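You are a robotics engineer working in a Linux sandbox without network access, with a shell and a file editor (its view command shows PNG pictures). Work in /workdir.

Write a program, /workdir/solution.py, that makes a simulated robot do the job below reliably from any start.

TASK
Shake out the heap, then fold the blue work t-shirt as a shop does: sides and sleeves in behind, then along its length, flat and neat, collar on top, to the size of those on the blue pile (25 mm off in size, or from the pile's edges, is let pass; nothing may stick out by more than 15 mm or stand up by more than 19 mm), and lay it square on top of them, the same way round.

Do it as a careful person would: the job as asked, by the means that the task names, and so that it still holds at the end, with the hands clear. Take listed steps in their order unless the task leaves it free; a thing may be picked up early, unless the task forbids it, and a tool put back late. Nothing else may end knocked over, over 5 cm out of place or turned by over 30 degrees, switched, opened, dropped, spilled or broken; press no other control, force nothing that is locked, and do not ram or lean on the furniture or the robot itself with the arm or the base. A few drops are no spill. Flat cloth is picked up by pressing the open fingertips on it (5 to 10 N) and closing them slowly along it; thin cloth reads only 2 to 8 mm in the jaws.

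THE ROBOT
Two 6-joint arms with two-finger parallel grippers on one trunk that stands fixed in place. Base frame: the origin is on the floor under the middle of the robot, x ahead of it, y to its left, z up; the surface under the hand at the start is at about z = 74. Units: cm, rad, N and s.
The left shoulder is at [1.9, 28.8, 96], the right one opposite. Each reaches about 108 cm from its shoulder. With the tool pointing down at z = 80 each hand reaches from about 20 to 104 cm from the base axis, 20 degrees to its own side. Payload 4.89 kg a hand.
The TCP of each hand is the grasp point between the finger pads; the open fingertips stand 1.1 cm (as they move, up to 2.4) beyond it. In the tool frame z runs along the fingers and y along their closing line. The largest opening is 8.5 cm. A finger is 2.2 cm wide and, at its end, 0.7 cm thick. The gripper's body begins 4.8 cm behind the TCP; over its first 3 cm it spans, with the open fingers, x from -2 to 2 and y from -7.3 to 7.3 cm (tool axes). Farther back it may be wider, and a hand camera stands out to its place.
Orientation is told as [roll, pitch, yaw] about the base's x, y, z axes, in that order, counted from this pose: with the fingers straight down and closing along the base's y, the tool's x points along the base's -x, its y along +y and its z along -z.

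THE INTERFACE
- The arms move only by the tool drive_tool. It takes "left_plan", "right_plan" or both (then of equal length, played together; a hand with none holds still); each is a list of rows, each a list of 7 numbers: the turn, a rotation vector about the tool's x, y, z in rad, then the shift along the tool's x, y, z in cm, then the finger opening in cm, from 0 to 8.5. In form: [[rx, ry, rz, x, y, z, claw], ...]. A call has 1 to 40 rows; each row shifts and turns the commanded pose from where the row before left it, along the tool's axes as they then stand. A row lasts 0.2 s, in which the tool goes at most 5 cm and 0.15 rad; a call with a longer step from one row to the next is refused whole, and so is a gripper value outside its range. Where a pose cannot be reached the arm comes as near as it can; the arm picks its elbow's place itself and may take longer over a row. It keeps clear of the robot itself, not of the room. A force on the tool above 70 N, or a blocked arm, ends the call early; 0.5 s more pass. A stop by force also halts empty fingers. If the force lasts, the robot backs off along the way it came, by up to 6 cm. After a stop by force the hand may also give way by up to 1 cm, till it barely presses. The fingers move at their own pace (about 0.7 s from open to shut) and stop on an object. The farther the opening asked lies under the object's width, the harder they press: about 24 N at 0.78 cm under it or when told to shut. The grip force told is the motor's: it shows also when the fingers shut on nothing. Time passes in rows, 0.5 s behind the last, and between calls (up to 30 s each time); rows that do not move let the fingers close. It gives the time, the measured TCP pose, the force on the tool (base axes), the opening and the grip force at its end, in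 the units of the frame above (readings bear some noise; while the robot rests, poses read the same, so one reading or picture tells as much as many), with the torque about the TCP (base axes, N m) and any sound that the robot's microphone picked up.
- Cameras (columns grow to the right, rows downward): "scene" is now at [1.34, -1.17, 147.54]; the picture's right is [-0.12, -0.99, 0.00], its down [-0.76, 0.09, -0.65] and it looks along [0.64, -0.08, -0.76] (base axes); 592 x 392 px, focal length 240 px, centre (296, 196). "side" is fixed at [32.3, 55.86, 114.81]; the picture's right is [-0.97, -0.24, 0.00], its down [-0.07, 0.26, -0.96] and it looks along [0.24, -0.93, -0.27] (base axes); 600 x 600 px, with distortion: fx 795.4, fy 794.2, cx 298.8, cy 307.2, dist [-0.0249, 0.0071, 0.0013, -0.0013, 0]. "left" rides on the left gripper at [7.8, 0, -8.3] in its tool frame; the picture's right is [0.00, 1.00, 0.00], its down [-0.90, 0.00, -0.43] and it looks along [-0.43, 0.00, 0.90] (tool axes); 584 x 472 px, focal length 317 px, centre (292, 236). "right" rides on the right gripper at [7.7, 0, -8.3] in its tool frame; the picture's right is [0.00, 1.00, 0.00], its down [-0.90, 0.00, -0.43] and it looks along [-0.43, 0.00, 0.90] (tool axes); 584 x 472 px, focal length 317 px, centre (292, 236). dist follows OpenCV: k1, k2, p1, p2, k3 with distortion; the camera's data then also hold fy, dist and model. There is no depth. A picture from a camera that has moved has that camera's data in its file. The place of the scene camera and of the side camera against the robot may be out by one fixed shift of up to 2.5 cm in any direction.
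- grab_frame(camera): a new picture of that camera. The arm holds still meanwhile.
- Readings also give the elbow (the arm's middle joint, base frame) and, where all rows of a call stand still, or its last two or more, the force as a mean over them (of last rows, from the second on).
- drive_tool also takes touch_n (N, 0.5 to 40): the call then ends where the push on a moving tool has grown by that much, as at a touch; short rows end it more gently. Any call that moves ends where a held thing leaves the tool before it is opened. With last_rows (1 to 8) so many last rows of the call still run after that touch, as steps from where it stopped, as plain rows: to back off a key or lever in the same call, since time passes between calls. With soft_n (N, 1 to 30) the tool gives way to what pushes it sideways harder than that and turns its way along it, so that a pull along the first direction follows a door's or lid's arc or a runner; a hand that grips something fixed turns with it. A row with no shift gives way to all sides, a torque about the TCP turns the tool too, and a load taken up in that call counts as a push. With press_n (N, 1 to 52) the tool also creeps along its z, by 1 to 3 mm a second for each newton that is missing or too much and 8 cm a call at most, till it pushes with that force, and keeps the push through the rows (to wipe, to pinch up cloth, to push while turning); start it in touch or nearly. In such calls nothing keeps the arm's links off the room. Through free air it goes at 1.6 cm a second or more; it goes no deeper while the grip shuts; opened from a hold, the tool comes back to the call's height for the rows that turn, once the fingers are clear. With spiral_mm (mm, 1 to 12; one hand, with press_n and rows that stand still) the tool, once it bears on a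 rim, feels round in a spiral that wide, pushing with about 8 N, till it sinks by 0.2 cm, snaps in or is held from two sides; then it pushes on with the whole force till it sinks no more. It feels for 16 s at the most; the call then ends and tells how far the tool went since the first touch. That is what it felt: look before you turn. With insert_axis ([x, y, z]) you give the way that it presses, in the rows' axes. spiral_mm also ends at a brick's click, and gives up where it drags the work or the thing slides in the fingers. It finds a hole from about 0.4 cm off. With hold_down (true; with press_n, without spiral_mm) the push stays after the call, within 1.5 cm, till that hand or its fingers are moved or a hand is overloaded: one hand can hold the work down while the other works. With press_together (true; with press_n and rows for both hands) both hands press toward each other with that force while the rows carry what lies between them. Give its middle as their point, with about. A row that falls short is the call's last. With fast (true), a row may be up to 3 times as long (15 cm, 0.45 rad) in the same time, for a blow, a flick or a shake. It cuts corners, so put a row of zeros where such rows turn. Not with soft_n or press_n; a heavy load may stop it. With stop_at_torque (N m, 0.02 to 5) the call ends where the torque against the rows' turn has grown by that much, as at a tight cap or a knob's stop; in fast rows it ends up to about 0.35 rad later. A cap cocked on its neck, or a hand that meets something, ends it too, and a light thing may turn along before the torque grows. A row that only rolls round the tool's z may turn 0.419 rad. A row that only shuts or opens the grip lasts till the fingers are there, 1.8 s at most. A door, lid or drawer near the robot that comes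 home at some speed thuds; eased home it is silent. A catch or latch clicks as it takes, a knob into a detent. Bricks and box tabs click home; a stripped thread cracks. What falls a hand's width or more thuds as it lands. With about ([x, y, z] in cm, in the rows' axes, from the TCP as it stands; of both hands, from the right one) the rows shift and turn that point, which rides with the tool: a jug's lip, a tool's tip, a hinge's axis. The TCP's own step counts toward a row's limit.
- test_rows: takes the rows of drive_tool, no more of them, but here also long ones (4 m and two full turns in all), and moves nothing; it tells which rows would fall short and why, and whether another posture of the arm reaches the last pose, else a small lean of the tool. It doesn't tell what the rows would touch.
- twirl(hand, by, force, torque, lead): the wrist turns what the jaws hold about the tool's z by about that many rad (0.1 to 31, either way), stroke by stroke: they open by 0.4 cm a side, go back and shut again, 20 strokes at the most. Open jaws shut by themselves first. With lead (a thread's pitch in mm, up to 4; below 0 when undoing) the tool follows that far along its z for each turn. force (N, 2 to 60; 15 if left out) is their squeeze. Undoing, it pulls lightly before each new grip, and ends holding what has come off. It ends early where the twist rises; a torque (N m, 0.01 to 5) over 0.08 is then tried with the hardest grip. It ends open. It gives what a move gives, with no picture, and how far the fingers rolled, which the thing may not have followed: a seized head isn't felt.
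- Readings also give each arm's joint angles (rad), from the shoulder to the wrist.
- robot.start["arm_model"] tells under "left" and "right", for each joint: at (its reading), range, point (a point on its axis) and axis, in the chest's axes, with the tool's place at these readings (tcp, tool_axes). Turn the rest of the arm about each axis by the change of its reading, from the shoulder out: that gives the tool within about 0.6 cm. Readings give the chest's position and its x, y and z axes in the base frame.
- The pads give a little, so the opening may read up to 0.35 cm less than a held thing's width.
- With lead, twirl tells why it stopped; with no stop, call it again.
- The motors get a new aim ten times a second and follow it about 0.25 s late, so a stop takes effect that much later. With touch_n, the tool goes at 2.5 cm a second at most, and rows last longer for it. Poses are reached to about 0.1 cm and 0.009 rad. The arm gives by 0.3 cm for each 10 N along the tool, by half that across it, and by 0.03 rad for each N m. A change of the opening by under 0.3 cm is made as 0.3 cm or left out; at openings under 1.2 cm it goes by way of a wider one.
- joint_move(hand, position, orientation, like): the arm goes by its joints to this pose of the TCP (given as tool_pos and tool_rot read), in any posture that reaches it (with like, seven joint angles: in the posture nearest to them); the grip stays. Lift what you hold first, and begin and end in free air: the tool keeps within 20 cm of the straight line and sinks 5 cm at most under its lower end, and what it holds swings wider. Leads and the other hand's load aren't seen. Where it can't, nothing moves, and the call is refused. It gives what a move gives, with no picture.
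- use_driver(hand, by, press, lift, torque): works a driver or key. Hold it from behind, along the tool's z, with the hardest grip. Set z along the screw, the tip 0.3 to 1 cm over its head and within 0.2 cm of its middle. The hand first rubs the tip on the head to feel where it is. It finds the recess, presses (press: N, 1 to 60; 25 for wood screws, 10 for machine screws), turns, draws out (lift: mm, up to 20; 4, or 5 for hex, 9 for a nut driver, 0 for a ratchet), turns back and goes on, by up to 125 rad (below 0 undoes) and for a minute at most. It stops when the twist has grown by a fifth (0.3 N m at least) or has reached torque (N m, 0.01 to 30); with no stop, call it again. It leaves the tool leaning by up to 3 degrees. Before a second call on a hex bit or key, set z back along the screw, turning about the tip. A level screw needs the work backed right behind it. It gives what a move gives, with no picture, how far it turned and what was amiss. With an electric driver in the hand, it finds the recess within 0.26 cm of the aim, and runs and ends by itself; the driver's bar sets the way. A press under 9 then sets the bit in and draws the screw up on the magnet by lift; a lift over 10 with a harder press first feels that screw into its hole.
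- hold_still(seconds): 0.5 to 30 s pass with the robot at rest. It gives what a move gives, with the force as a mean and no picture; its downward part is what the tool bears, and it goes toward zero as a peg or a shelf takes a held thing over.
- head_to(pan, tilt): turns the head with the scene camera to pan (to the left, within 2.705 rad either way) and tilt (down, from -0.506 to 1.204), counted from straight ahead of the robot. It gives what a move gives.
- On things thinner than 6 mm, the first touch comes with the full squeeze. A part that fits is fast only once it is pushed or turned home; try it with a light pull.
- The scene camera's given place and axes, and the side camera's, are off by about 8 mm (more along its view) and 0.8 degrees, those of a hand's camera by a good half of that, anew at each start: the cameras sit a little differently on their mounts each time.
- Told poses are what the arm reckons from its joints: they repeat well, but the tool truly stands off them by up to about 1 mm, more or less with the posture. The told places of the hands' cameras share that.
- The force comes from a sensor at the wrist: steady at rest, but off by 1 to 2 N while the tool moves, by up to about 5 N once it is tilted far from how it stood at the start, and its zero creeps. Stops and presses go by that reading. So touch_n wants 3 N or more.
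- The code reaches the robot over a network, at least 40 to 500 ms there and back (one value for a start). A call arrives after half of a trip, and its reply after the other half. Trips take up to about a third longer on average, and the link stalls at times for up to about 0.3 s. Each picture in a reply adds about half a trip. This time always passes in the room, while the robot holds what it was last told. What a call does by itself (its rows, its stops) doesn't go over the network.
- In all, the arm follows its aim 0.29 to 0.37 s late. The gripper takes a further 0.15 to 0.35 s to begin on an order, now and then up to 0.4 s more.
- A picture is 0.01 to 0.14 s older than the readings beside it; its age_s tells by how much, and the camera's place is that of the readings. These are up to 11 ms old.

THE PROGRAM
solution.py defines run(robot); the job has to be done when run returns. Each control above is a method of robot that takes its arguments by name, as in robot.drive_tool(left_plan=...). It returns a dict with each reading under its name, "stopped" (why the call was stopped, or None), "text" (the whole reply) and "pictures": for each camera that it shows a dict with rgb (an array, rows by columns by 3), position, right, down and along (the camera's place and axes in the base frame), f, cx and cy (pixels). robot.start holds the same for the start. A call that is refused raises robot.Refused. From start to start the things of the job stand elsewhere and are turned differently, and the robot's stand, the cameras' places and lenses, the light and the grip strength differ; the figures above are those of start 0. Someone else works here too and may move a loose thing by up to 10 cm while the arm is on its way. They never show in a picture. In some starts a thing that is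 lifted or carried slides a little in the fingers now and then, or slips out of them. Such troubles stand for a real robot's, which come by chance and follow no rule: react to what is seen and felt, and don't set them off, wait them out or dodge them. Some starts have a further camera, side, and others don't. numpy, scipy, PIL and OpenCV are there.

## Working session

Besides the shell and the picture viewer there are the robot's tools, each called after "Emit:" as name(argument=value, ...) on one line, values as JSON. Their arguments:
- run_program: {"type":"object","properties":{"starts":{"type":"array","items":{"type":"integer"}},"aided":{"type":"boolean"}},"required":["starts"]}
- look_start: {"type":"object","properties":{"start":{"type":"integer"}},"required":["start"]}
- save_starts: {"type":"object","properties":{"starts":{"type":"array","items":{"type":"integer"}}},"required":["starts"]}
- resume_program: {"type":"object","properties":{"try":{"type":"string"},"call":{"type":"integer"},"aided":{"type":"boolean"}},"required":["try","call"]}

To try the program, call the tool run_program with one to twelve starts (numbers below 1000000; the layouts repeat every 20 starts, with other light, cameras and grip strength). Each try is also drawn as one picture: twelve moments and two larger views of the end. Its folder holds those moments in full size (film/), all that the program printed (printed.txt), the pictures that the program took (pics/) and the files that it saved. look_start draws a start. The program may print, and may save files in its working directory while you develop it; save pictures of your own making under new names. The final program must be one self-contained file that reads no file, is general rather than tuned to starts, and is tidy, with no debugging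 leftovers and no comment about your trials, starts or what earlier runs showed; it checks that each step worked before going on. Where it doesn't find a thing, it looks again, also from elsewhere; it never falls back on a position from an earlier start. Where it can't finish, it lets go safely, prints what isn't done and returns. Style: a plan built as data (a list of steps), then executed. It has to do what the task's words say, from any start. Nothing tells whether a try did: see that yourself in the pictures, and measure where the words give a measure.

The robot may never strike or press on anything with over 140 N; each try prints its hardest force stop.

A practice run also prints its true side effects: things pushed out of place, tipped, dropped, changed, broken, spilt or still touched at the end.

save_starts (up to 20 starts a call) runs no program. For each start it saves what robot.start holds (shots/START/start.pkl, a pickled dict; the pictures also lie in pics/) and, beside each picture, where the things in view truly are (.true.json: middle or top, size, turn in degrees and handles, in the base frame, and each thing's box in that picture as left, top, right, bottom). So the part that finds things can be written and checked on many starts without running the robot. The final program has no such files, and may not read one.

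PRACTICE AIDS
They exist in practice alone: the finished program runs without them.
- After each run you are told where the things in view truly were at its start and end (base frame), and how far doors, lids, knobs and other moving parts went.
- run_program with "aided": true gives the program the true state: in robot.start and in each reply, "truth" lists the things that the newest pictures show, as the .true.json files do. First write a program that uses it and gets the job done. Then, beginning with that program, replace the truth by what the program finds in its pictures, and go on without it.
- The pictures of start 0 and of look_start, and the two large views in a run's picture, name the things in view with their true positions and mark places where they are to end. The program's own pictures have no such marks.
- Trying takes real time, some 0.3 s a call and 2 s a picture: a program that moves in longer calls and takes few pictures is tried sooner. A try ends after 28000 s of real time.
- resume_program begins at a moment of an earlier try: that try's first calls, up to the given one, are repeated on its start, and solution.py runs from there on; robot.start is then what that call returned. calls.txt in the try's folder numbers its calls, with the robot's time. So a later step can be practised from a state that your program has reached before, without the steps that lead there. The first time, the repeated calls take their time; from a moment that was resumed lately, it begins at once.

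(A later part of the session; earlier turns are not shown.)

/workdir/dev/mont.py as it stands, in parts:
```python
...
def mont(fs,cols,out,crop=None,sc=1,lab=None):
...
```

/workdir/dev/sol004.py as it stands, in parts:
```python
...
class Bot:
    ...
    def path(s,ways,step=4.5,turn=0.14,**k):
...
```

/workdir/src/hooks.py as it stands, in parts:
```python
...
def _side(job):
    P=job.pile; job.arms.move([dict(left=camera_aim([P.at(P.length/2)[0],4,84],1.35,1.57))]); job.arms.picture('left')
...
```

View /workdir/tmp/a.png

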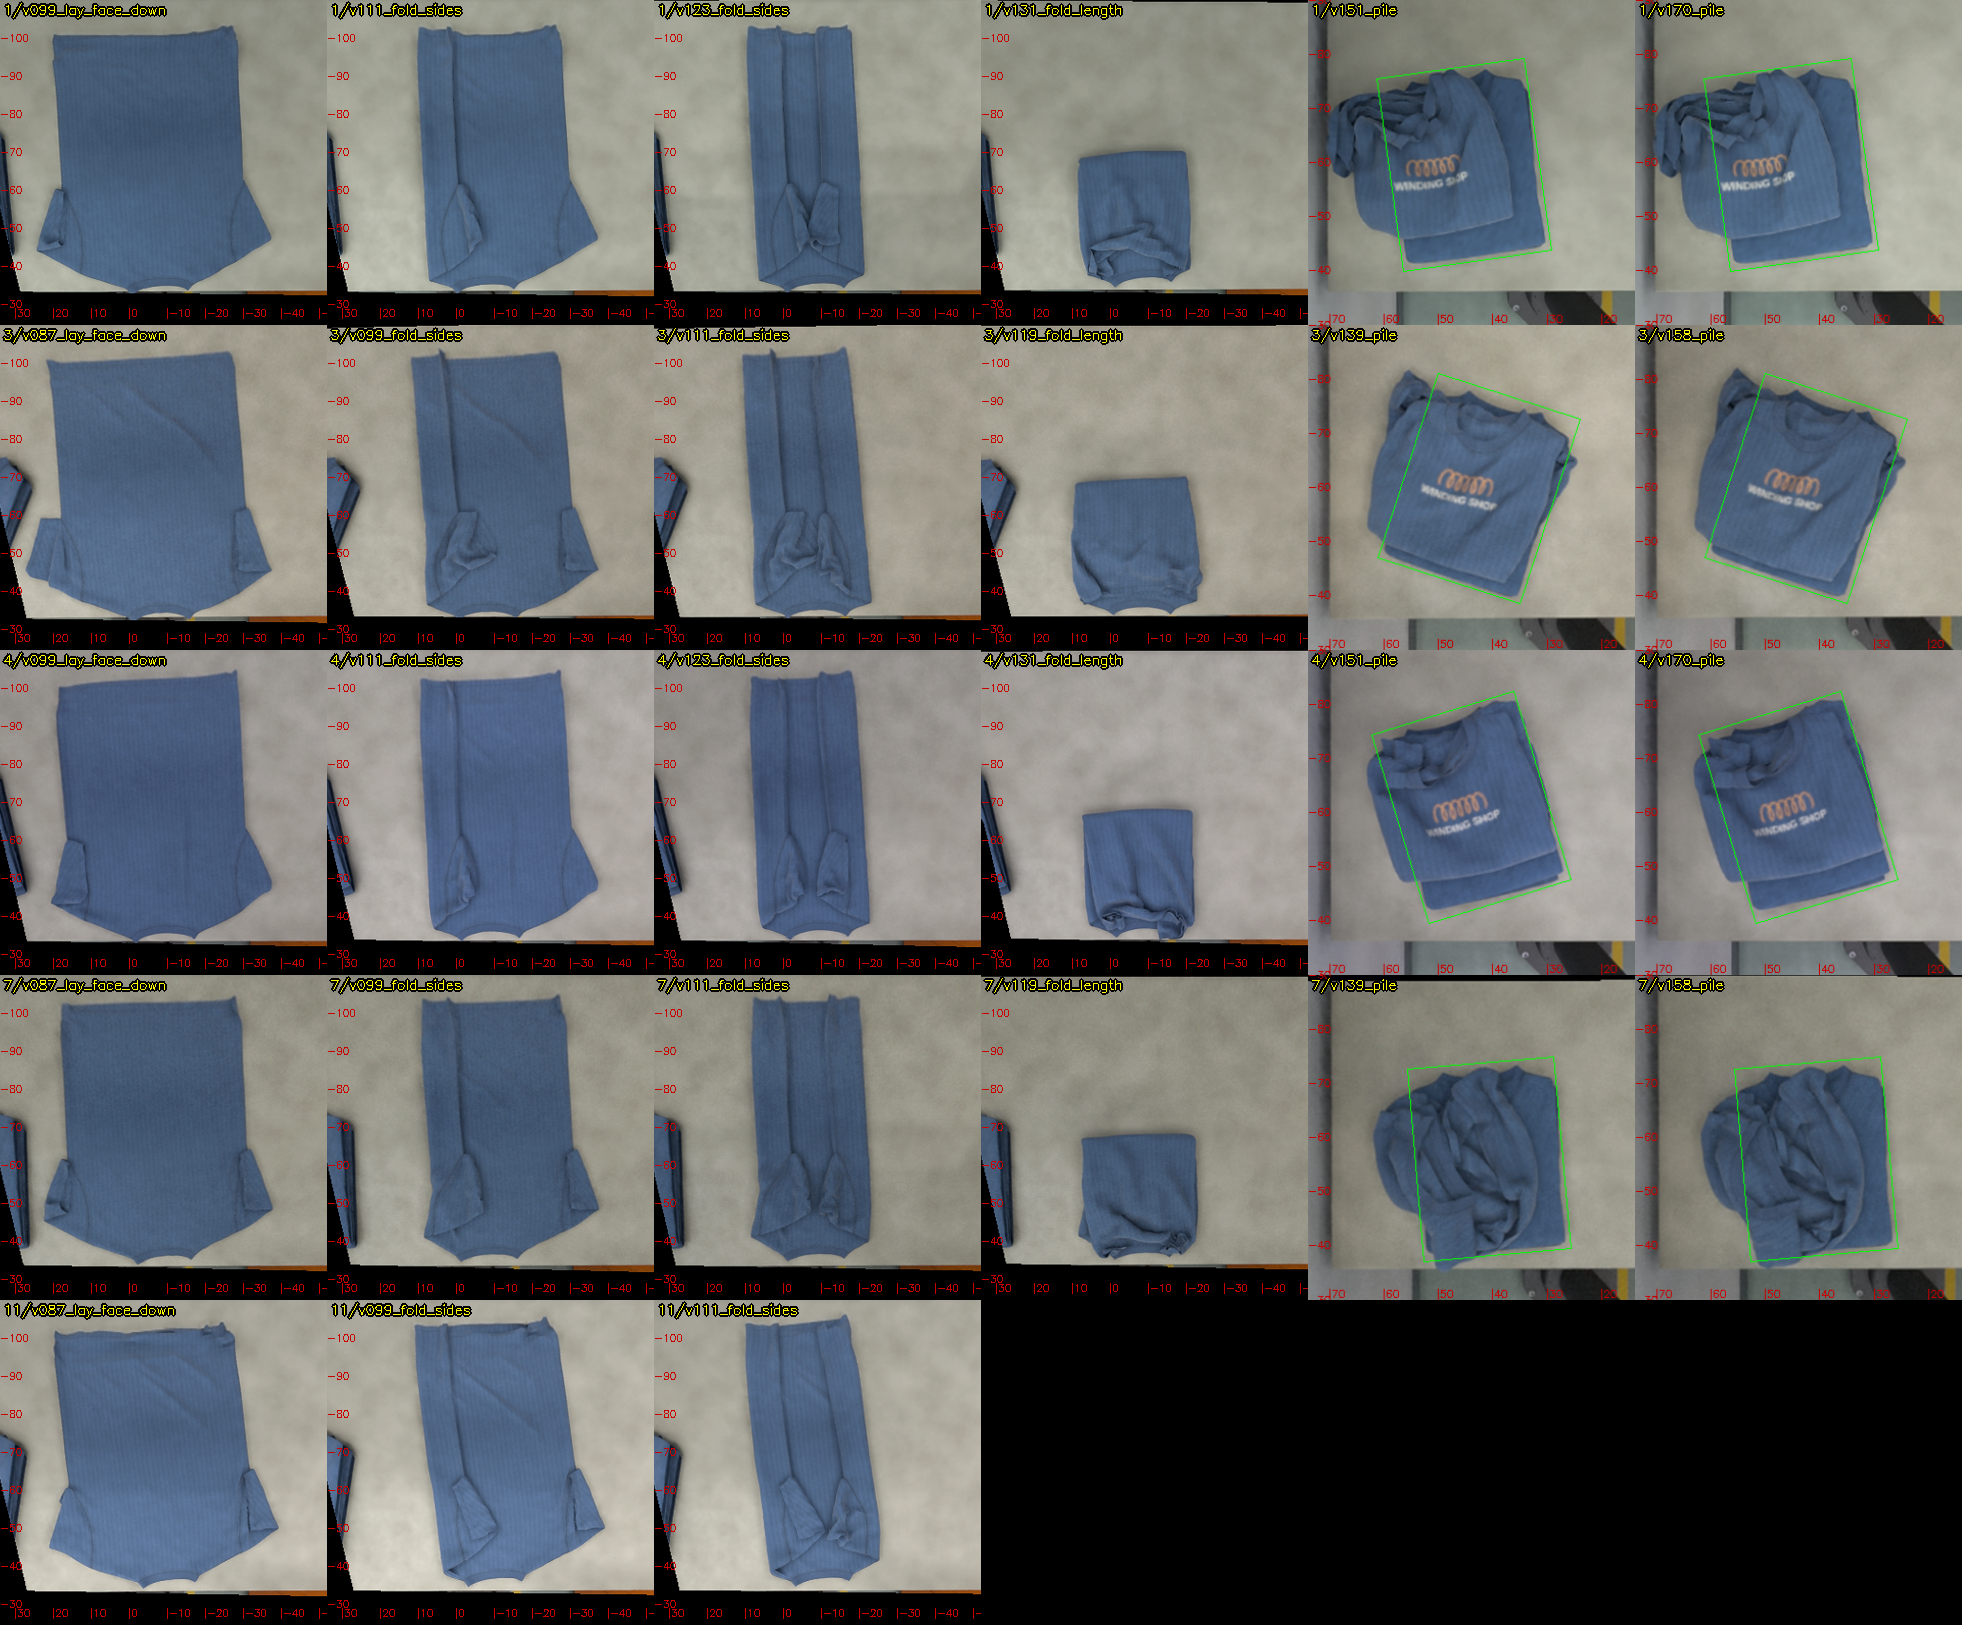

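```bash
cd /workdir; for n in 1 3 4 7; do echo == $n; sed -n '/STEP fold_sides/,$p' runs/014_start$n/log.txt | grep -v 'neck (\|^  pile' | sed -n '/STEP fold_length/,$p' | cut -c1-175 | head -26 | grep -v '4.08 F\|w=8.5'; done; ls runs/014_start3/s1[1-4]* | tr '\n' ' '
```

```text
== 1
STEP fold_length F(33.2,-7.8,2.8deg,69.0x27.7)
  pinch (left,right) (([100.4,4.1],-1.15),([100.8,-12.9],1.25))
#124 t=285.1 dt=3.4 n=12 r=12 |[100.1,5.2,77.2] w=4.53 F=[2,1,-3] |[100.4,-13.6,77.4] w=4.53 F=[-1,0,0] 
#125 t=292.4 dt=7.3 n=8 r=163 |[100.9,4.0,76.7] w=0.4 F=[1,3,9] |[100.8,-12.8,76.8] w=0.33 F=[-2,1,9] 
#126 t=296.6 dt=4.2 n=16 r=69 |[38.5,1.7,77.5] w=0.4 F=[2,0,0] |[39.8,-16.3,77.5] w=0.28 F=[0,1,1] 
#127 t=299.2 dt=2.6 n=5 r=34 |[35.5,1.5,90.1] w=3.48 F=[0,0,0] |[36.8,-16.3,90.0] w=3.48 F=[0,0,0] 
#129 pic left [80.0,[[37.6,-1.7,74.6],[37.5,-15.6,76.7],[46.7,-12.8,75.2],[47.3,-6.5,75.1]],[36.3,-8.9,74.2],0.28]
  collar (F(34.7,-7.7,3.3deg,34.8x28.8),0.37) ((13.4,13.9),(14.5,14.0),(14.4,14.4),(14.3,14.5),(14.0,14.3))
STEP lay_on_pile F(34.7,-7.7,3.3deg,34.8x28.8)
  collar (F(77.1,47.8,188.0deg,35.7x27.4),0.46) ((14.0,14.0),(13.8,13.9),(13.5,13.6),(13.3,13.2),(13.4,13.1))
  pinch (left,right) (([40.4,4.4],-3.08),([41.8,-19.1],3.2))
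#139 t=317.8 dt=4.9 n=15 r=29 |[40.7,4.4,77.0] w=6.05 F=[0,0,1] |[41.8,-19.2,77.1] w=6.0 F=[-1,0,2] 
#140 t=322.2 dt=4.4 n=8 r=79 |[40.7,4.4,77.1] w=0.75 F=[-1,-2,8] |[41.9,-19.2,77.3] w=0.8 F=[0,1,10] 
#141 t=328.4 dt=6.2 n=26 r=129 |[39.6,54.3,112.4] w=0.68 F=[0,-2,0] |[43.0,31.3,112.0] w=0.68 F=[-1,2,-2] 
#142 t=332.4 dt=4.0 n=15 r=85 |[68.6,58.4,81.7] w=0.68 F=[-3,-11,4] |[71.8,35.4,81.9] w=0.72 F=[-2,10,1] 
#143 t=336.4 dt=4.0 n=5 r=68 |[65.1,61.6,94.1] w=4.47 F=[-2,-2,2] |[69.3,32.3,94.1] w=4.47 F=[-1,0,-1] 
#144 t=339.4 dt=3.0 n=8 r=15 |[63.1,45.3,115.2] w=8.47 F=[-1,0,0] |[37.8,-37.8,132.2] w=4.0 F=[0,1,0] 
#145 pic left [84.0,[[56.9,67.2,78.8],[74.8,51.1,81.6],[65.8,45.2,79.4],[56.7,53.7,78.4]],[67.4,51.5,82.6],0.24]
#146 t=340.7 dt=1.3 n=2 r=2 |[67.7,45.4,118.2] w=8.47 F=[0,0,0] |[38.0,-38.0,132.0] w=4.0 F=[0,0,0] 
#148 t=342.0 dt=1.3 n=2 r=2 |[63.3,45.3,115.2] w=8.47 F=[0,0,1] |[38.0,-38.0,132.0] w=4.0 F=[-1,0,0] 
== 3
STEP fold_length F(32.8,-8.5,4.2deg,69.0x28.9)
  pinch (left,right) (([99.8,7.1],0.07),([100.3,-13.9],0.07))
#112 t=247.5 dt=3.6 n=12 r=11 |[99.4,6.9,77.4] w=4.51 F=[0,-1,0] |[100.0,-14.3,77.1] w=4.51 F=[0,1,1] 
#113 t=251.1 dt=3.6 n=8 r=46 |[100.2,6.7,76.9] w=0.66 F=[0,-5,8] |[100.4,-14.1,77.0] w=0.59 F=[0,4,8] 
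#114 t=255.2 dt=4.1 n=16 r=76 |[38.9,4.0,77.9] w=0.49 F=[-1,-2,1] |[41.5,-19.5,78.0] w=0.53 F=[0,3,0] 
#115 t=257.7 dt=2.5 n=5 r=38 |[38.7,6.0,90.3] w=3.46 F=[0,-1,0] |[41.6,-21.6,90.4] w=3.53 F=[-1,0,0] 
#117 pic left [79.1,[[36.6,6.6,75.4],[41.3,-22.5,75.0],[45.0,-10.2,75.3],[48.9,-8.2,76.7]],[35.4,-8.4,74.2],0.31]
  collar (F(33.5,-7.5,2.2deg,35.5x32.3),0.23) ((15.3,15.5),(16.3,16.2),(16.4,15.9),(15.7,15.6),(15.4,14.6))
SETBACK fold_length the folded shirt is not the size of the pile
STEP lay_on_pile F(33.5,-7.5,2.2deg,35.5x32.3)
  collar (F(76.7,37.0,162.0deg,35.8x27.5),0.46) ((14.2,14.0),(13.9,13.9),(13.6,13.6),(13.2,13.2),(13.3,13.4))
  pinch (left,right) (([39.4,6.4],-3.1),([40.5,-21.8],3.18))
#127 t=273.6 dt=4.2 n=15 r=19 |[39.8,6.4,76.9] w=6.05 F=[0,-1,1] |[40.4,-22.0,77.2] w=5.98 F=[0,0,1] 
#128 t=276.6 dt=3.0 n=8 r=61 |[39.9,6.3,77.0] w=0.88 F=[-1,-2,10] |[40.4,-21.9,77.0] w=0.59 F=[0,1,8] 
#129 t=283.1 dt=6.5 n=28 r=172 |[46.2,61.7,113.3] w=0.77 F=[0,-4,-2] |[37.8,35.1,112.6] w=0.53 F=[1,4,-1] 
#130 t=287.1 dt=4.0 n=15 r=87 |[74.8,52.5,81.5] w=0.66 F=[-3,-4,1] |[66.2,25.7,81.7] w=0.53 F=[1,6,-1] 
#131 t=290.2 dt=3.1 n=5 r=54 |[72.8,55.4,93.8] w=4.48 F=[0,0,0] |[62.1,22.7,93.8] w=4.51 F=[0,1,-1] 
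#132 t=293.5 dt=3.3 n=7 r=10 |[63.5,42.6,115.3] w=8.47 F=[0,1,0] |[38.2,-38.0,132.1] w=3.99 F=[-1,0,0] 
#133 pic left [82.2,[[80.0,53.1,76.7],[66.3,26.7,80.3],[59.0,43.8,78.4],[58.8,54.4,78.8]],[73.9,40.9,79.5],0.3]
#134 t=294.8 dt=1.3 n=2 r=2 |[67.9,42.6,118.1] w=8.47 F=[0,-1,0] |[38.0,-38.0,132.0] w=3.99 F=[0,0,0] 
== 4
STEP fold_length F(33.9,-8.9,3.4deg,68.7x28.4)
  pinch (left,right) (([100.6,3.7],0.06),([102.1,-14.2],0.06))
#124 t=301.0 dt=3.8 n=12 r=12 |[99.6,3.6,77.3] w=4.53 F=[1,-1,1] |[101.6,-14.5,77.4] w=4.55 F=[0,2,0] 
#125 t=308.5 dt=7.5 n=8 r=103 |[100.5,3.6,77.0] w=0.55 F=[0,-3,8] |[102.1,-14.4,77.0] w=0.65 F=[0,4,8] 
#126 t=312.9 dt=4.4 n=16 r=76 |[39.9,-0.0,77.9] w=0.28 F=[2,-1,8] |[40.5,-17.8,77.7] w=0.65 F=[2,1,11] 
#127 t=318.1 dt=5.2 n=5 r=81 |[36.9,-0.1,90.3] w=3.48 F=[0,0,-1] |[37.6,-17.9,89.8] w=3.52 F=[0,0,0] 
#129 pic left [78.6,[[39.5,-3.1,76.6],[33.4,-13.8,74.3],[46.8,-14.2,75.0],[45.5,-4.5,75.5]],[36.1,-9.2,74.2],0.27]
  collar (F(34.2,-8.0,0.9deg,33.3x28.3),0.42) ((13.5,14.1),(13.9,14.1),(14.0,14.0),(13.9,13.8),(14.1,13.9))
STEP lay_on_pile F(34.2,-8.0,0.9deg,33.3x28.3)
  collar (F(78.2,49.2,197.0deg,36.3x27.3),0.46) ((13.9,13.9),(13.8,13.8),(13.6,13.5),(13.4,13.2),(13.4,13.3))
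  pinch (left,right) (([40.5,3.7],-3.13),([40.8,-20.3],3.16))
#139 t=334.8 dt=4.5 n=15 r=16 |[40.8,3.8,77.1] w=6.05 F=[0,-1,3] |[40.8,-20.4,77.2] w=6.05 F=[0,0,1] 
#140 t=342.6 dt=7.8 n=8 r=132 |[40.8,3.7,77.1] w=0.72 F=[-1,-2,10] |[40.9,-20.2,77.3] w=0.75 F=[1,3,8] 
#141 t=348.9 dt=6.3 n=25 r=88 |[40.4,50.1,110.9] w=0.6 F=[1,-3,-1] |[47.6,27.4,110.3] w=0.72 F=[1,4,0] 
#142 t=353.4 dt=4.5 n=15 r=59 |[67.1,58.2,81.9] w=0.68 F=[-1,-11,11] |[73.9,35.7,81.5] w=0.72 F=[-1,12,2] 
#143 t=357.6 dt=4.2 n=5 r=67 |[63.1,61.3,93.8] w=4.47 F=[0,0,0] |[72.1,32.7,93.8] w=4.53 F=[2,3,0] 
#145 pic left [83.6,[[71.7,52.5,80.9],[77.4,44.2,78.1],[68.0,39.4,79.5],[64.2,50.5,80.2]],[69.3,48.6,80.0],0.25]
== 7
STEP fold_length F(34.7,-8.8,2.2deg,68.2x29.2)
  pinch (left,right) (([101.8,3.2],0.04),([102.5,-15.3],0.04))
#112 t=304.5 dt=4.7 n=12 r=16 |[100.5,3.2,77.2] w=4.53 F=[0,0,3] |[101.8,-15.4,77.2] w=4.55 F=[0,1,1] 
#113 t=309.8 dt=5.3 n=8 r=95 |[101.4,3.1,76.8] w=0.21 F=[-1,0,7] |[102.1,-15.4,77.1] w=0.71 F=[-1,1,7] 
#114 t=314.8 dt=5.0 n=16 r=96 |[39.9,0.7,77.8] w=0.21 F=[2,0,4] |[40.8,-17.6,77.9] w=0.69 F=[0,0,8] 
#115 t=319.4 dt=4.6 n=5 r=82 |[36.9,0.6,90.1] w=3.52 F=[0,0,0] |[37.7,-17.8,90.1] w=3.47 F=[0,-1,0] 
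#116 t=322.3 dt=2.9 n=5 r=4 |[58.7,-9.1,115.8] w=8.49 F=[-1,0,0] |[38.2,-37.8,132.1] w=4.0 F=[0,-1,0] 
#117 pic left [79.1,[[38.0,-2.5,77.2],[37.8,-14.7,77.4],[47.3,-8.8,74.9],[48.8,-7.2,75.1]],[36.3,-8.8,74.2],0.28]
#118 t=324.6 dt=2.3 n=2 r=2 |[62.8,-8.9,120.2] w=8.49 F=[1,0,1] |[38.0,-37.9,132.1] w=4.0 F=[0,-1,0] 
  collar (F(34.7,-8.1,0.7deg,32.9x29.8),0.43) ((15.2,14.5),(14.7,15.1),(14.6,14.9),(14.5,14.7),(14.5,14.8))
#120 t=328.0 dt=3.4 n=6 r=4 |[53.0,20.9,86.4] w=8.49 F=[-4,0,3] |[38.0,-37.9,132.1] w=4.0 F=[1,0,1] 
#122 t=331.1 dt=3.1 n=3 r=3 |[53.0,20.6,111.4] w=8.49 F=[-4,-1,3] |[38.0,-37.9,132.1] w=4.0 F=[0,0,0] 
STEP lay_on_pile F(34.7,-8.1,0.7deg,32.9x29.8)
#123 t=333.4 dt=2.3 n=6 r=3 |[59.6,40.5,115.2] w=8.49 F=[-1,1,-1] |[38.0,-38.0,132.0] w=4.0 F=[-1,-1,1] 
#125 t=335.6 dt=2.2 n=2 r=2 |[64.2,40.6,118.1] w=8.49 F=[0,0,0] |[38.0,-38.0,131.9] w=4.0 F=[0,-1,1] 
  collar (F(73.6,42.2,185.0deg,35.5x27.1),0.5) ((14.0,13.6),(13.8,13.6),(13.5,13.3),(13.2,13.1),(13.2,13.1))
  pinch (left,right) (([41.5,4.5],-3.13),([41.8,-19.3],3.15))
#127 t=340.7 dt=5.1 n=15 r=16 |[42.0,4.6,77.2] w=4.99 F=[0,0,1] |[42.1,-19.2,77.5] w=4.99 F=[0,-2,1] 
#128 t=346.0 dt=5.3 n=8 r=78 |[42.0,4.5,76.8] w=0.69 F=[1,-2,10] |[42.2,-19.2,77.2] w=0.71 F=[1,2,8] 
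#129 t=353.6 dt=7.6 n=25 r=113 |[37.7,50.9,110.0] w=0.6 F=[1,-2,-2] |[39.6,27.3,109.6] w=0.69 F=[0,2,0] 
#130 t=359.3 dt=5.7 n=15 r=88 |[64.2,53.3,81.6] w=0.64 F=[-3,-7,3] |[66.4,29.7,81.7] w=0.69 F=[0,7,1] 
#131 t=364.4 dt=5.1 n=5 r=77 |[60.8,56.4,93.9] w=4.53 F=[1,1,-1] |[63.7,26.7,94.0] w=4.49 F=[1,0,1] 
#133 pic left [84.8,[[65.9,51.1,80.5],[70.3,46.9,78.7],[45.7,49.5,79.8],[52.8,53.0,83.0]],[56.1,47.4,81.9],0.23]
runs/014_start3/s112_side.jpg runs/014_start3/s113_side.jpg runs/014_start3/s114_side.jpg runs/014_start3/s115_side.jpg runs/014_start3/s120_side.jpg runs/014_start3/s127_scene.jpg runs/014_start3/s127_side.jpg runs/014_start3/s128_scene.jpg runs/014_start3/s128_side.jpg runs/014_start3/s129_scene.jpg runs/014_start3/s129_side.jpg runs/014_start3/s130_scene.jpg runs/014_start3/s130_side.jpg runs/014_start3/s131_scene.jpg runs/014_start3/s131_side.jpg runs/014_start3/s140_scene.jpg runs/014_start3/s140_side.jpg runs/014_start3/s142_scene.jpg runs/014_start3/s142_side.jpg runs/014_start3/s143_scene.jpg runs/014_start3/s143_side.jpg runs/014_start3/s144_scene.jpg runs/014_start3/s144_side.jpg runs/014_start3/s145_scene.jpg runs/014_start3/s145_side.jpg runs/014_start3/s147_scene.jpg runs/014_start3/s147_side.jpg runs/014_start3/s148_scene.jpg runs/014_start3/s148_side.jpg runs/014_start3/s149_scene.jpg runs/014_start3/s149_side.jpg 
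```

```bash
cd /workdir; cat dev/mont.py dev/zoom.py; for n in 1 3 4 7 11; do sed -n '/STEP lay_face/,/STEP fold_length/p' runs/014_start$n/log.txt | grep 'pic left' | cut -c1-140; done
```

```text
import sys,pickle,cv2,numpy as np,glob,os
def load(f):
    if f.endswith('.pkl'): return np.ascontiguousarray(pickle.load(open(f,'rb'))['pic']['rgb'][:,:,::-1])
    return cv2.imread(f)
def mont(fs,cols,out,crop=None,sc=1,lab=None):
    ims=[]
    for i,f in enumerate(fs):
        im=load(f) if isinstance(f,str) and os.path.exists(f) else (f if not isinstance(f,str) else None)
        if im is None: continue
        if crop: im=im[crop[1]:crop[3],crop[0]:crop[2]]
        im=cv2.resize(im,None,fx=sc,fy=sc,interpolation=cv2.INTER_CUBIC if sc>1 else cv2.INTER_AREA)
        t=lab[i] if lab else (f.replace('runs/','').replace('_start','/').rsplit('.',1)[0] if isinstance(f,str) else '')
        cv2.putText(im,t,(3,14),0,.45,(0,0,0),3);cv2.putText(im,t,(3,14),0,.45,(0,255,255),1); ims.append(im)
    h=max(i.shape[0] for i in ims); w=max(i.shape[1] for i in ims)
    ims=[cv2.copyMakeBorder(i,0,h-i.shape[0],0,w-i.shape[1],0) for i in ims]
    while len(ims)%cols: ims.append(np.zeros_like(ims[0]))
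    cv2.imwrite(out,np.vstack([np.hstack(ims[i:i+cols]) for i in range(0,len(ims),cols)]))
import sys,pickle,glob; sys.path.insert(0,'/workdir/src'); sys.path.insert(0,'/workdir/dev')
from final import *
from mont import mont
def zoom(run,ns,x=(30,106),y=(-42,26),z=75,k=9,gain=2.2):
    ps=[]
    for n in ns:
        d=pickle.load(open(glob.glob(f'/workdir/runs/{run}/p{n:03d}.pkl')[0],'rb')); p=d['pic']
        if d.get('mount') is not None: p=remounted(p,d['mount'])
        if p['f']>300 and p['f']<400: p['last_row']=p['cy']+.12*p['f']
        ps.append(p)
    X,Y=np.meshgrid(np.arange(x[1],x[0],-1/k),np.arange(y[1],y[0],-1/k),indexing='ij')
    v,ok=resample(ps,np.dstack([X,Y,X*0+z])); b=blue(v); g=v.mean(2); m=np.median(g[b])
    im=np.where(b[...,None],np.clip(128+(g-m)/m*128*gain,0,255)[...,None]*[1,.95,.85],v[...,::-1]).astype('u1').copy()
    for a in range(30,110,10): cv2.putText(im,f'-{a}',(0,int((x[1]-a)*k)+3),0,.4,(0,0,200),1)
    for a in range(-50,80,10): cv2.putText(im,f'|{a}',(int((y[1]-a)*k)-1,im.shape[0]-3),0,.4,(0,0,200),1)
    return im
#97 pic left [76.6,[[100.5,19.0,74.7],[101.8,-27.8,74.3],[45.6,-32.9,74.5],[44.8,19.3,76.2]],[34.5,-8.3,74.2],0.92]
#109 pic left [78.3,[[101.3,1.7,76.2],[102.2,-26.9,74.3],[45.6,-32.9,74.4],[46.2,-6.8,75.7]],[34.8,-7.9,74.2],0.73]
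#121 pic left [78.4,[[101.6,1.1,76.1],[102.0,-10.3,75.3],[45.4,-12.7,75.6],[46.1,-6.7,75.6]],[35.0,-8.8,74.2],0.54]
#85 pic left [76.5,[[99.7,20.5,75.4],[101.3,-27.5,74.2],[45.1,-30.8,75.1],[43.7,24.2,74.7]],[34.3,-8.5,74.6],0.95]
#97 pic left [77.6,[[101.1,3.4,77.1],[101.4,-27.2,74.2],[45.2,-30.8,75.1],[48.1,-8.0,76.9]],[34.4,-8.3,74.4],0.75]
#109 pic left [79.8,[[101.2,2.4,77.1],[100.2,-10.0,75.6],[44.3,-9.9,75.5],[48.4,-8.1,76.8]],[34.8,-8.7,74.4],0.56]
#97 pic left [76.5,[[99.3,17.6,75.2],[103.5,-28.5,74.5],[47.3,-32.5,74.4],[43.5,13.2,75.7]],[35.2,-9.5,74.2],0.91]
#109 pic left [78.3,[[100.6,1.0,75.7],[103.8,-27.6,74.7],[47.3,-32.5,74.4],[44.5,-4.0,75.6]],[35.5,-9.1,74.2],0.74]
#121 pic left [78.4,[[101.2,-0.1,75.6],[102.5,-10.1,76.4],[46.8,-14.4,76.1],[44.8,-4.4,75.7]],[35.8,-9.4,74.2],0.55]
#85 pic left [76.6,[[102.0,17.1,74.9],[102.4,-27.9,75.6],[48.2,-32.3,75.6],[47.5,18.8,75.8]],[35.8,-9.3,74.3],0.92]
#97 pic left [77.9,[[102.9,1.5,75.9],[103.0,-27.3,75.6],[48.2,-32.3,75.6],[48.5,-7.3,75.8]],[36.1,-8.8,74.2],0.74]
#109 pic left [79.3,[[103.2,0.4,75.9],[102.4,-12.3,77.2],[47.1,-10.1,76.5],[48.7,-7.3,75.5]],[36.2,-8.8,74.2],0.56]
#85 pic left [76.8,[[100.5,17.9,75.8],[102.2,-24.9,75.7],[49.2,-34.3,75.2],[44.6,16.2,74.1]],[36.1,-11.0,74.3],0.89]
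#97 pic left [77.5,[[102.6,1.4,75.4],[103.5,-23.9,75.9],[49.3,-34.3,75.2],[47.4,-6.9,75.2]],[36.4,-10.6,74.2],0.73]
#109 pic left [78.3,[[102.7,0.4,75.4],[101.8,-9.4,75.5],[46.8,-12.2,77.0],[47.4,-6.9,75.2]],[36.4,-10.7,74.2],0.57]
```

```bash
cd /workdir; python - <<'EOF'
import sys; sys.path.insert(0,'dev')
from mont import *
fs=[]
for n,a in ((1,126),(3,114),(4,126)):
    r=f'runs/014_start{n}/'
    fs+=[r+f's{a:03d}_side.jpg',r+f's{a+1:03d}_side.jpg',r+f's{a+13:03d}_side.jpg',r+f's{a+14:03d}_side.jpg']
mont(fs,4,'tmp/a.png',crop=(150,330,600,600),sc=1.1)
fs=[]
for n,a in ((1,141),(3,129),(4,141),(7,129)):
    r=f'runs/014_start{n}/'
    fs+=[r+f's{a+k:03d}_scene.jpg' for k in range(3)]
mont(fs,3,'tmp/b.png',crop=(0,40,300,290),sc=1.7)
EOF
```

```text
(no output)
```

View /workdir/tmp/a.png

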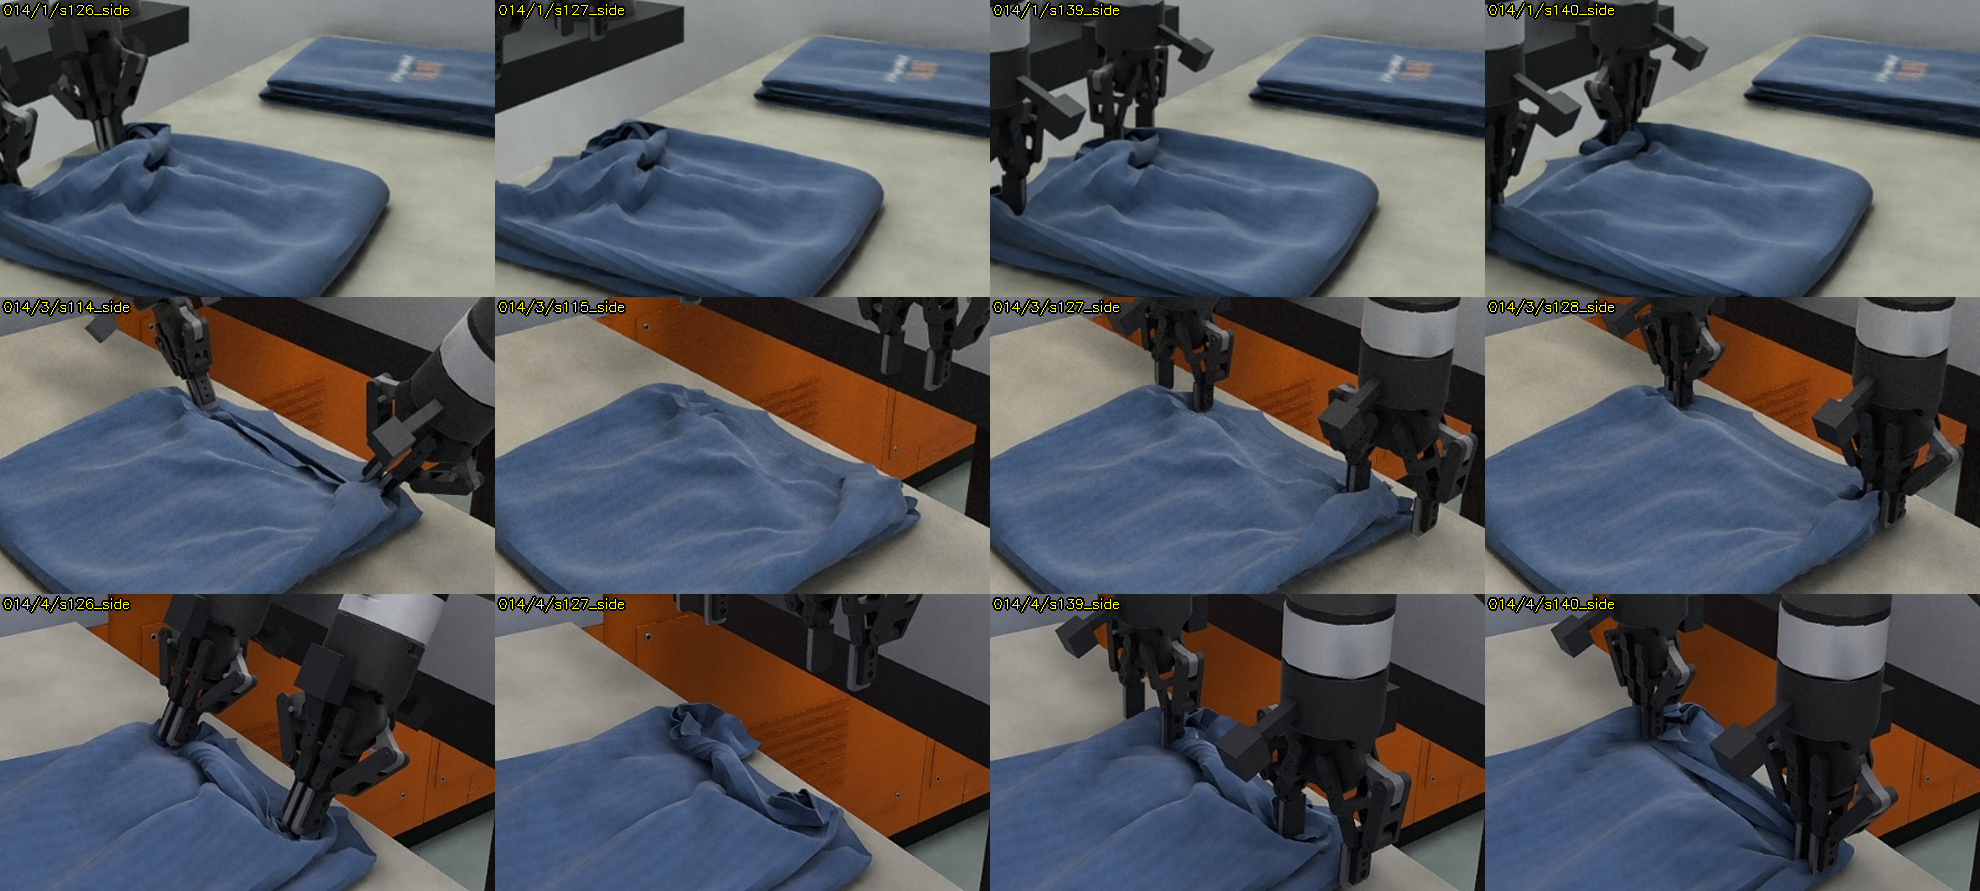

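View /workdir/tmp/b.png

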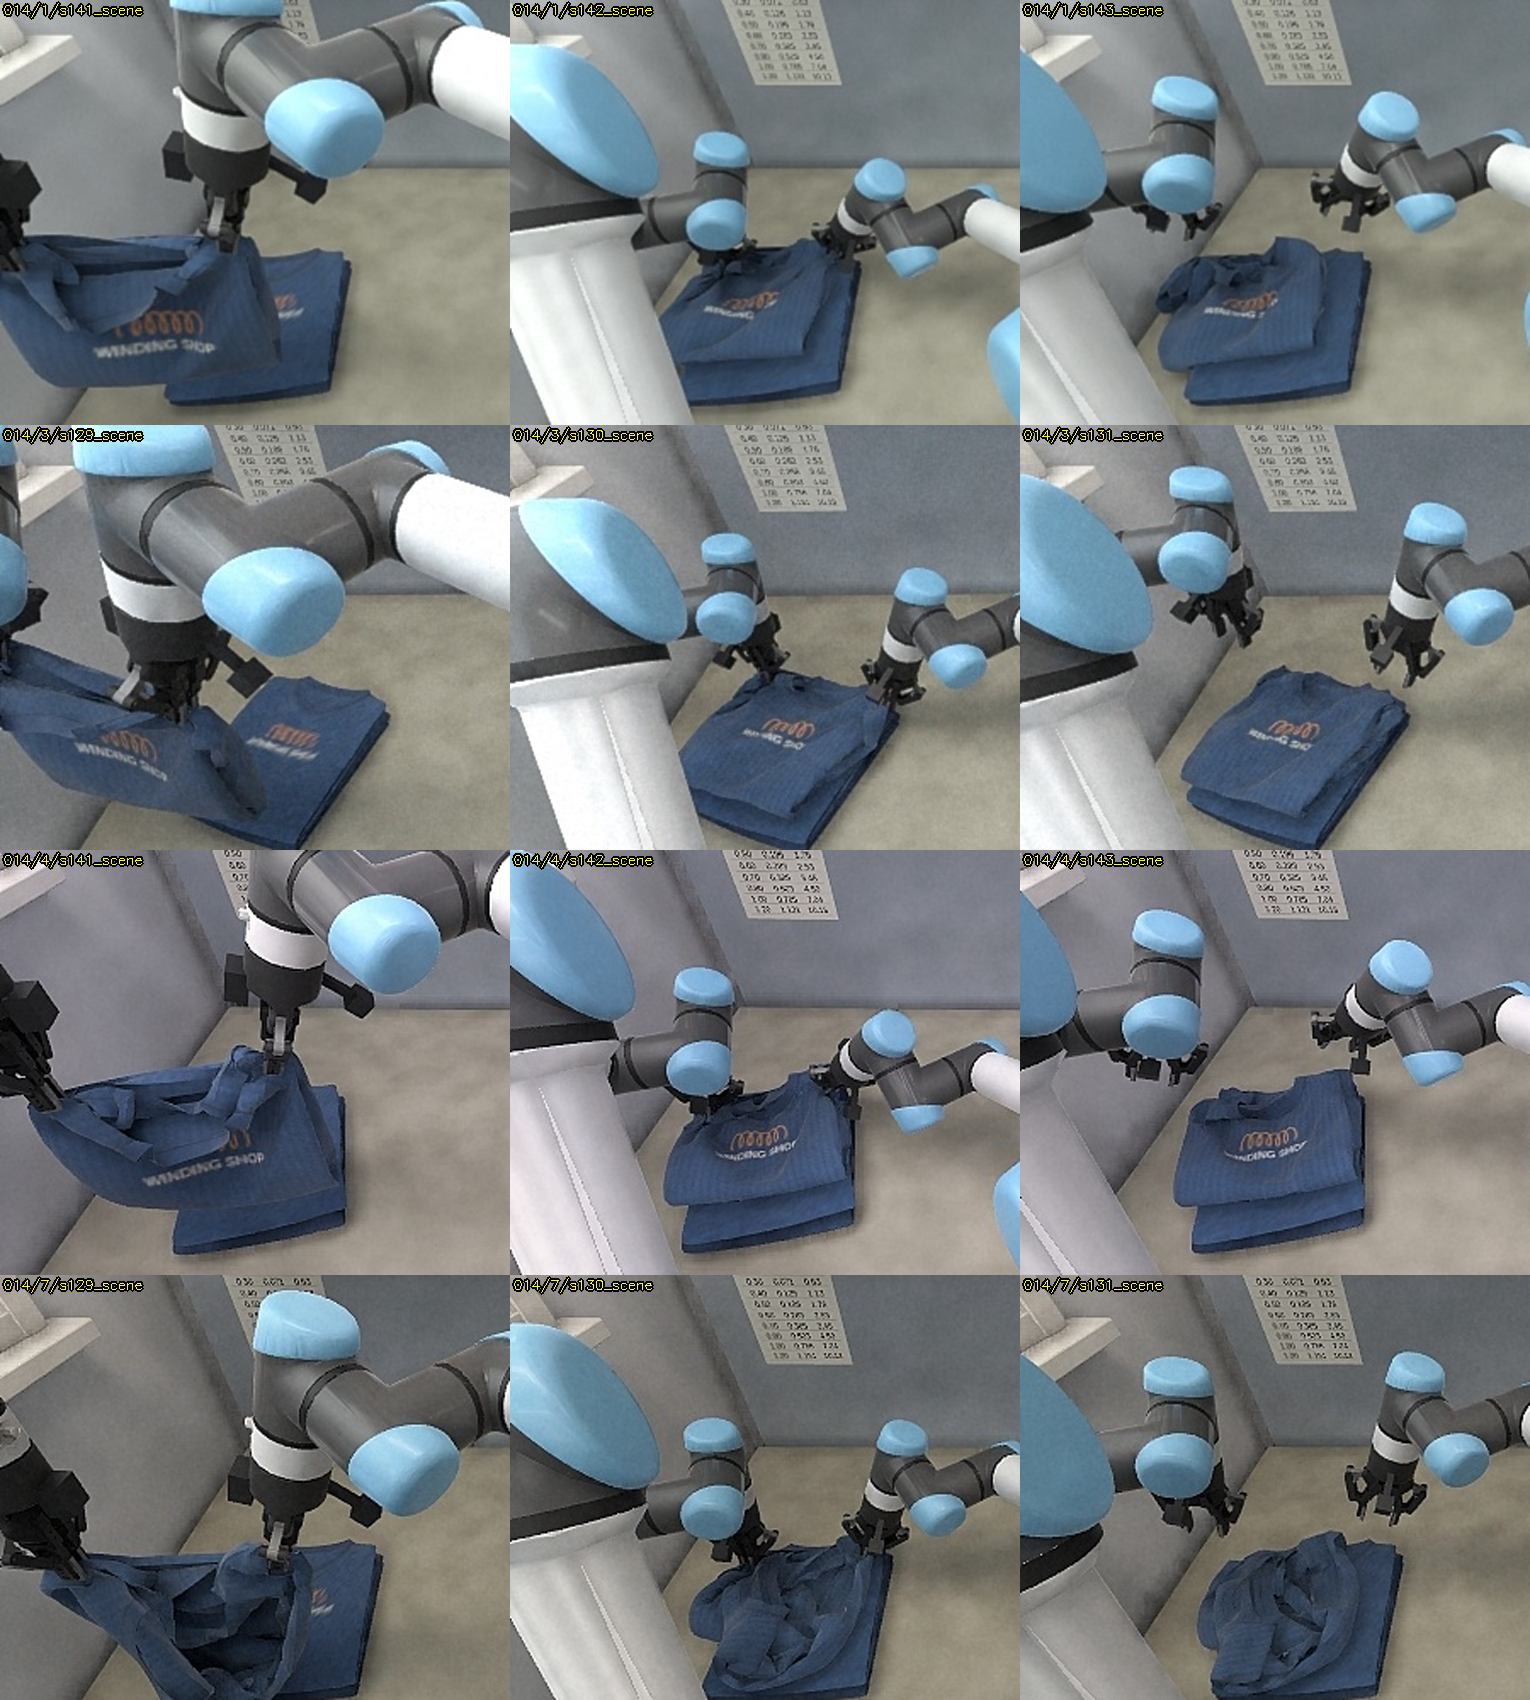

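```bash
cd /workdir; for n in 1 3 4 7; do grep 'pic left' runs/014_start$n/log.txt | tail -5 | cut -c1-30 | tr '\n' ' '; echo; done; python - <<'EOF'
import sys; sys.path.insert(0,'dev')
from mont import *
fs=['runs/014_start1/p133.pkl','runs/014_start3/p121.pkl','runs/014_start4/p133.pkl','runs/014_start1/p153.pkl','runs/014_start3/p141.pkl','runs/014_start4/p153.pkl']
mont(fs,3,'tmp/a.png',crop=(100,100,484,330),sc=1.7)
EOF
```

```text
#129 pic left [80.0,[[37.6,-1. #145 pic left [84.0,[[56.9,67. #158 pic left [84.0,[[56.9,67. #162 pic left [84.0,[[56.9,67. #166 pic left [84.0,[[56.9,67. 
#117 pic left [79.1,[[36.6,6.6 #133 pic left [82.2,[[80.0,53. #146 pic left [82.1,[[80.2,53. #150 pic left [82.1,[[80.2,53. #154 pic left [82.1,[[80.2,53. 
#109 pic left [78.3,[[100.6,1. #121 pic left [78.4,[[101.2,-0 #129 pic left [78.6,[[39.5,-3. #145 pic left [83.6,[[71.7,52. #166 pic left [83.6,[[71.7,52. 
#117 pic left [79.1,[[38.0,-2. #133 pic left [84.8,[[65.9,51. #146 pic left [84.8,[[65.9,51. #150 pic left [84.8,[[65.9,51. #154 pic left [83.7,[[65.9,51. 
```

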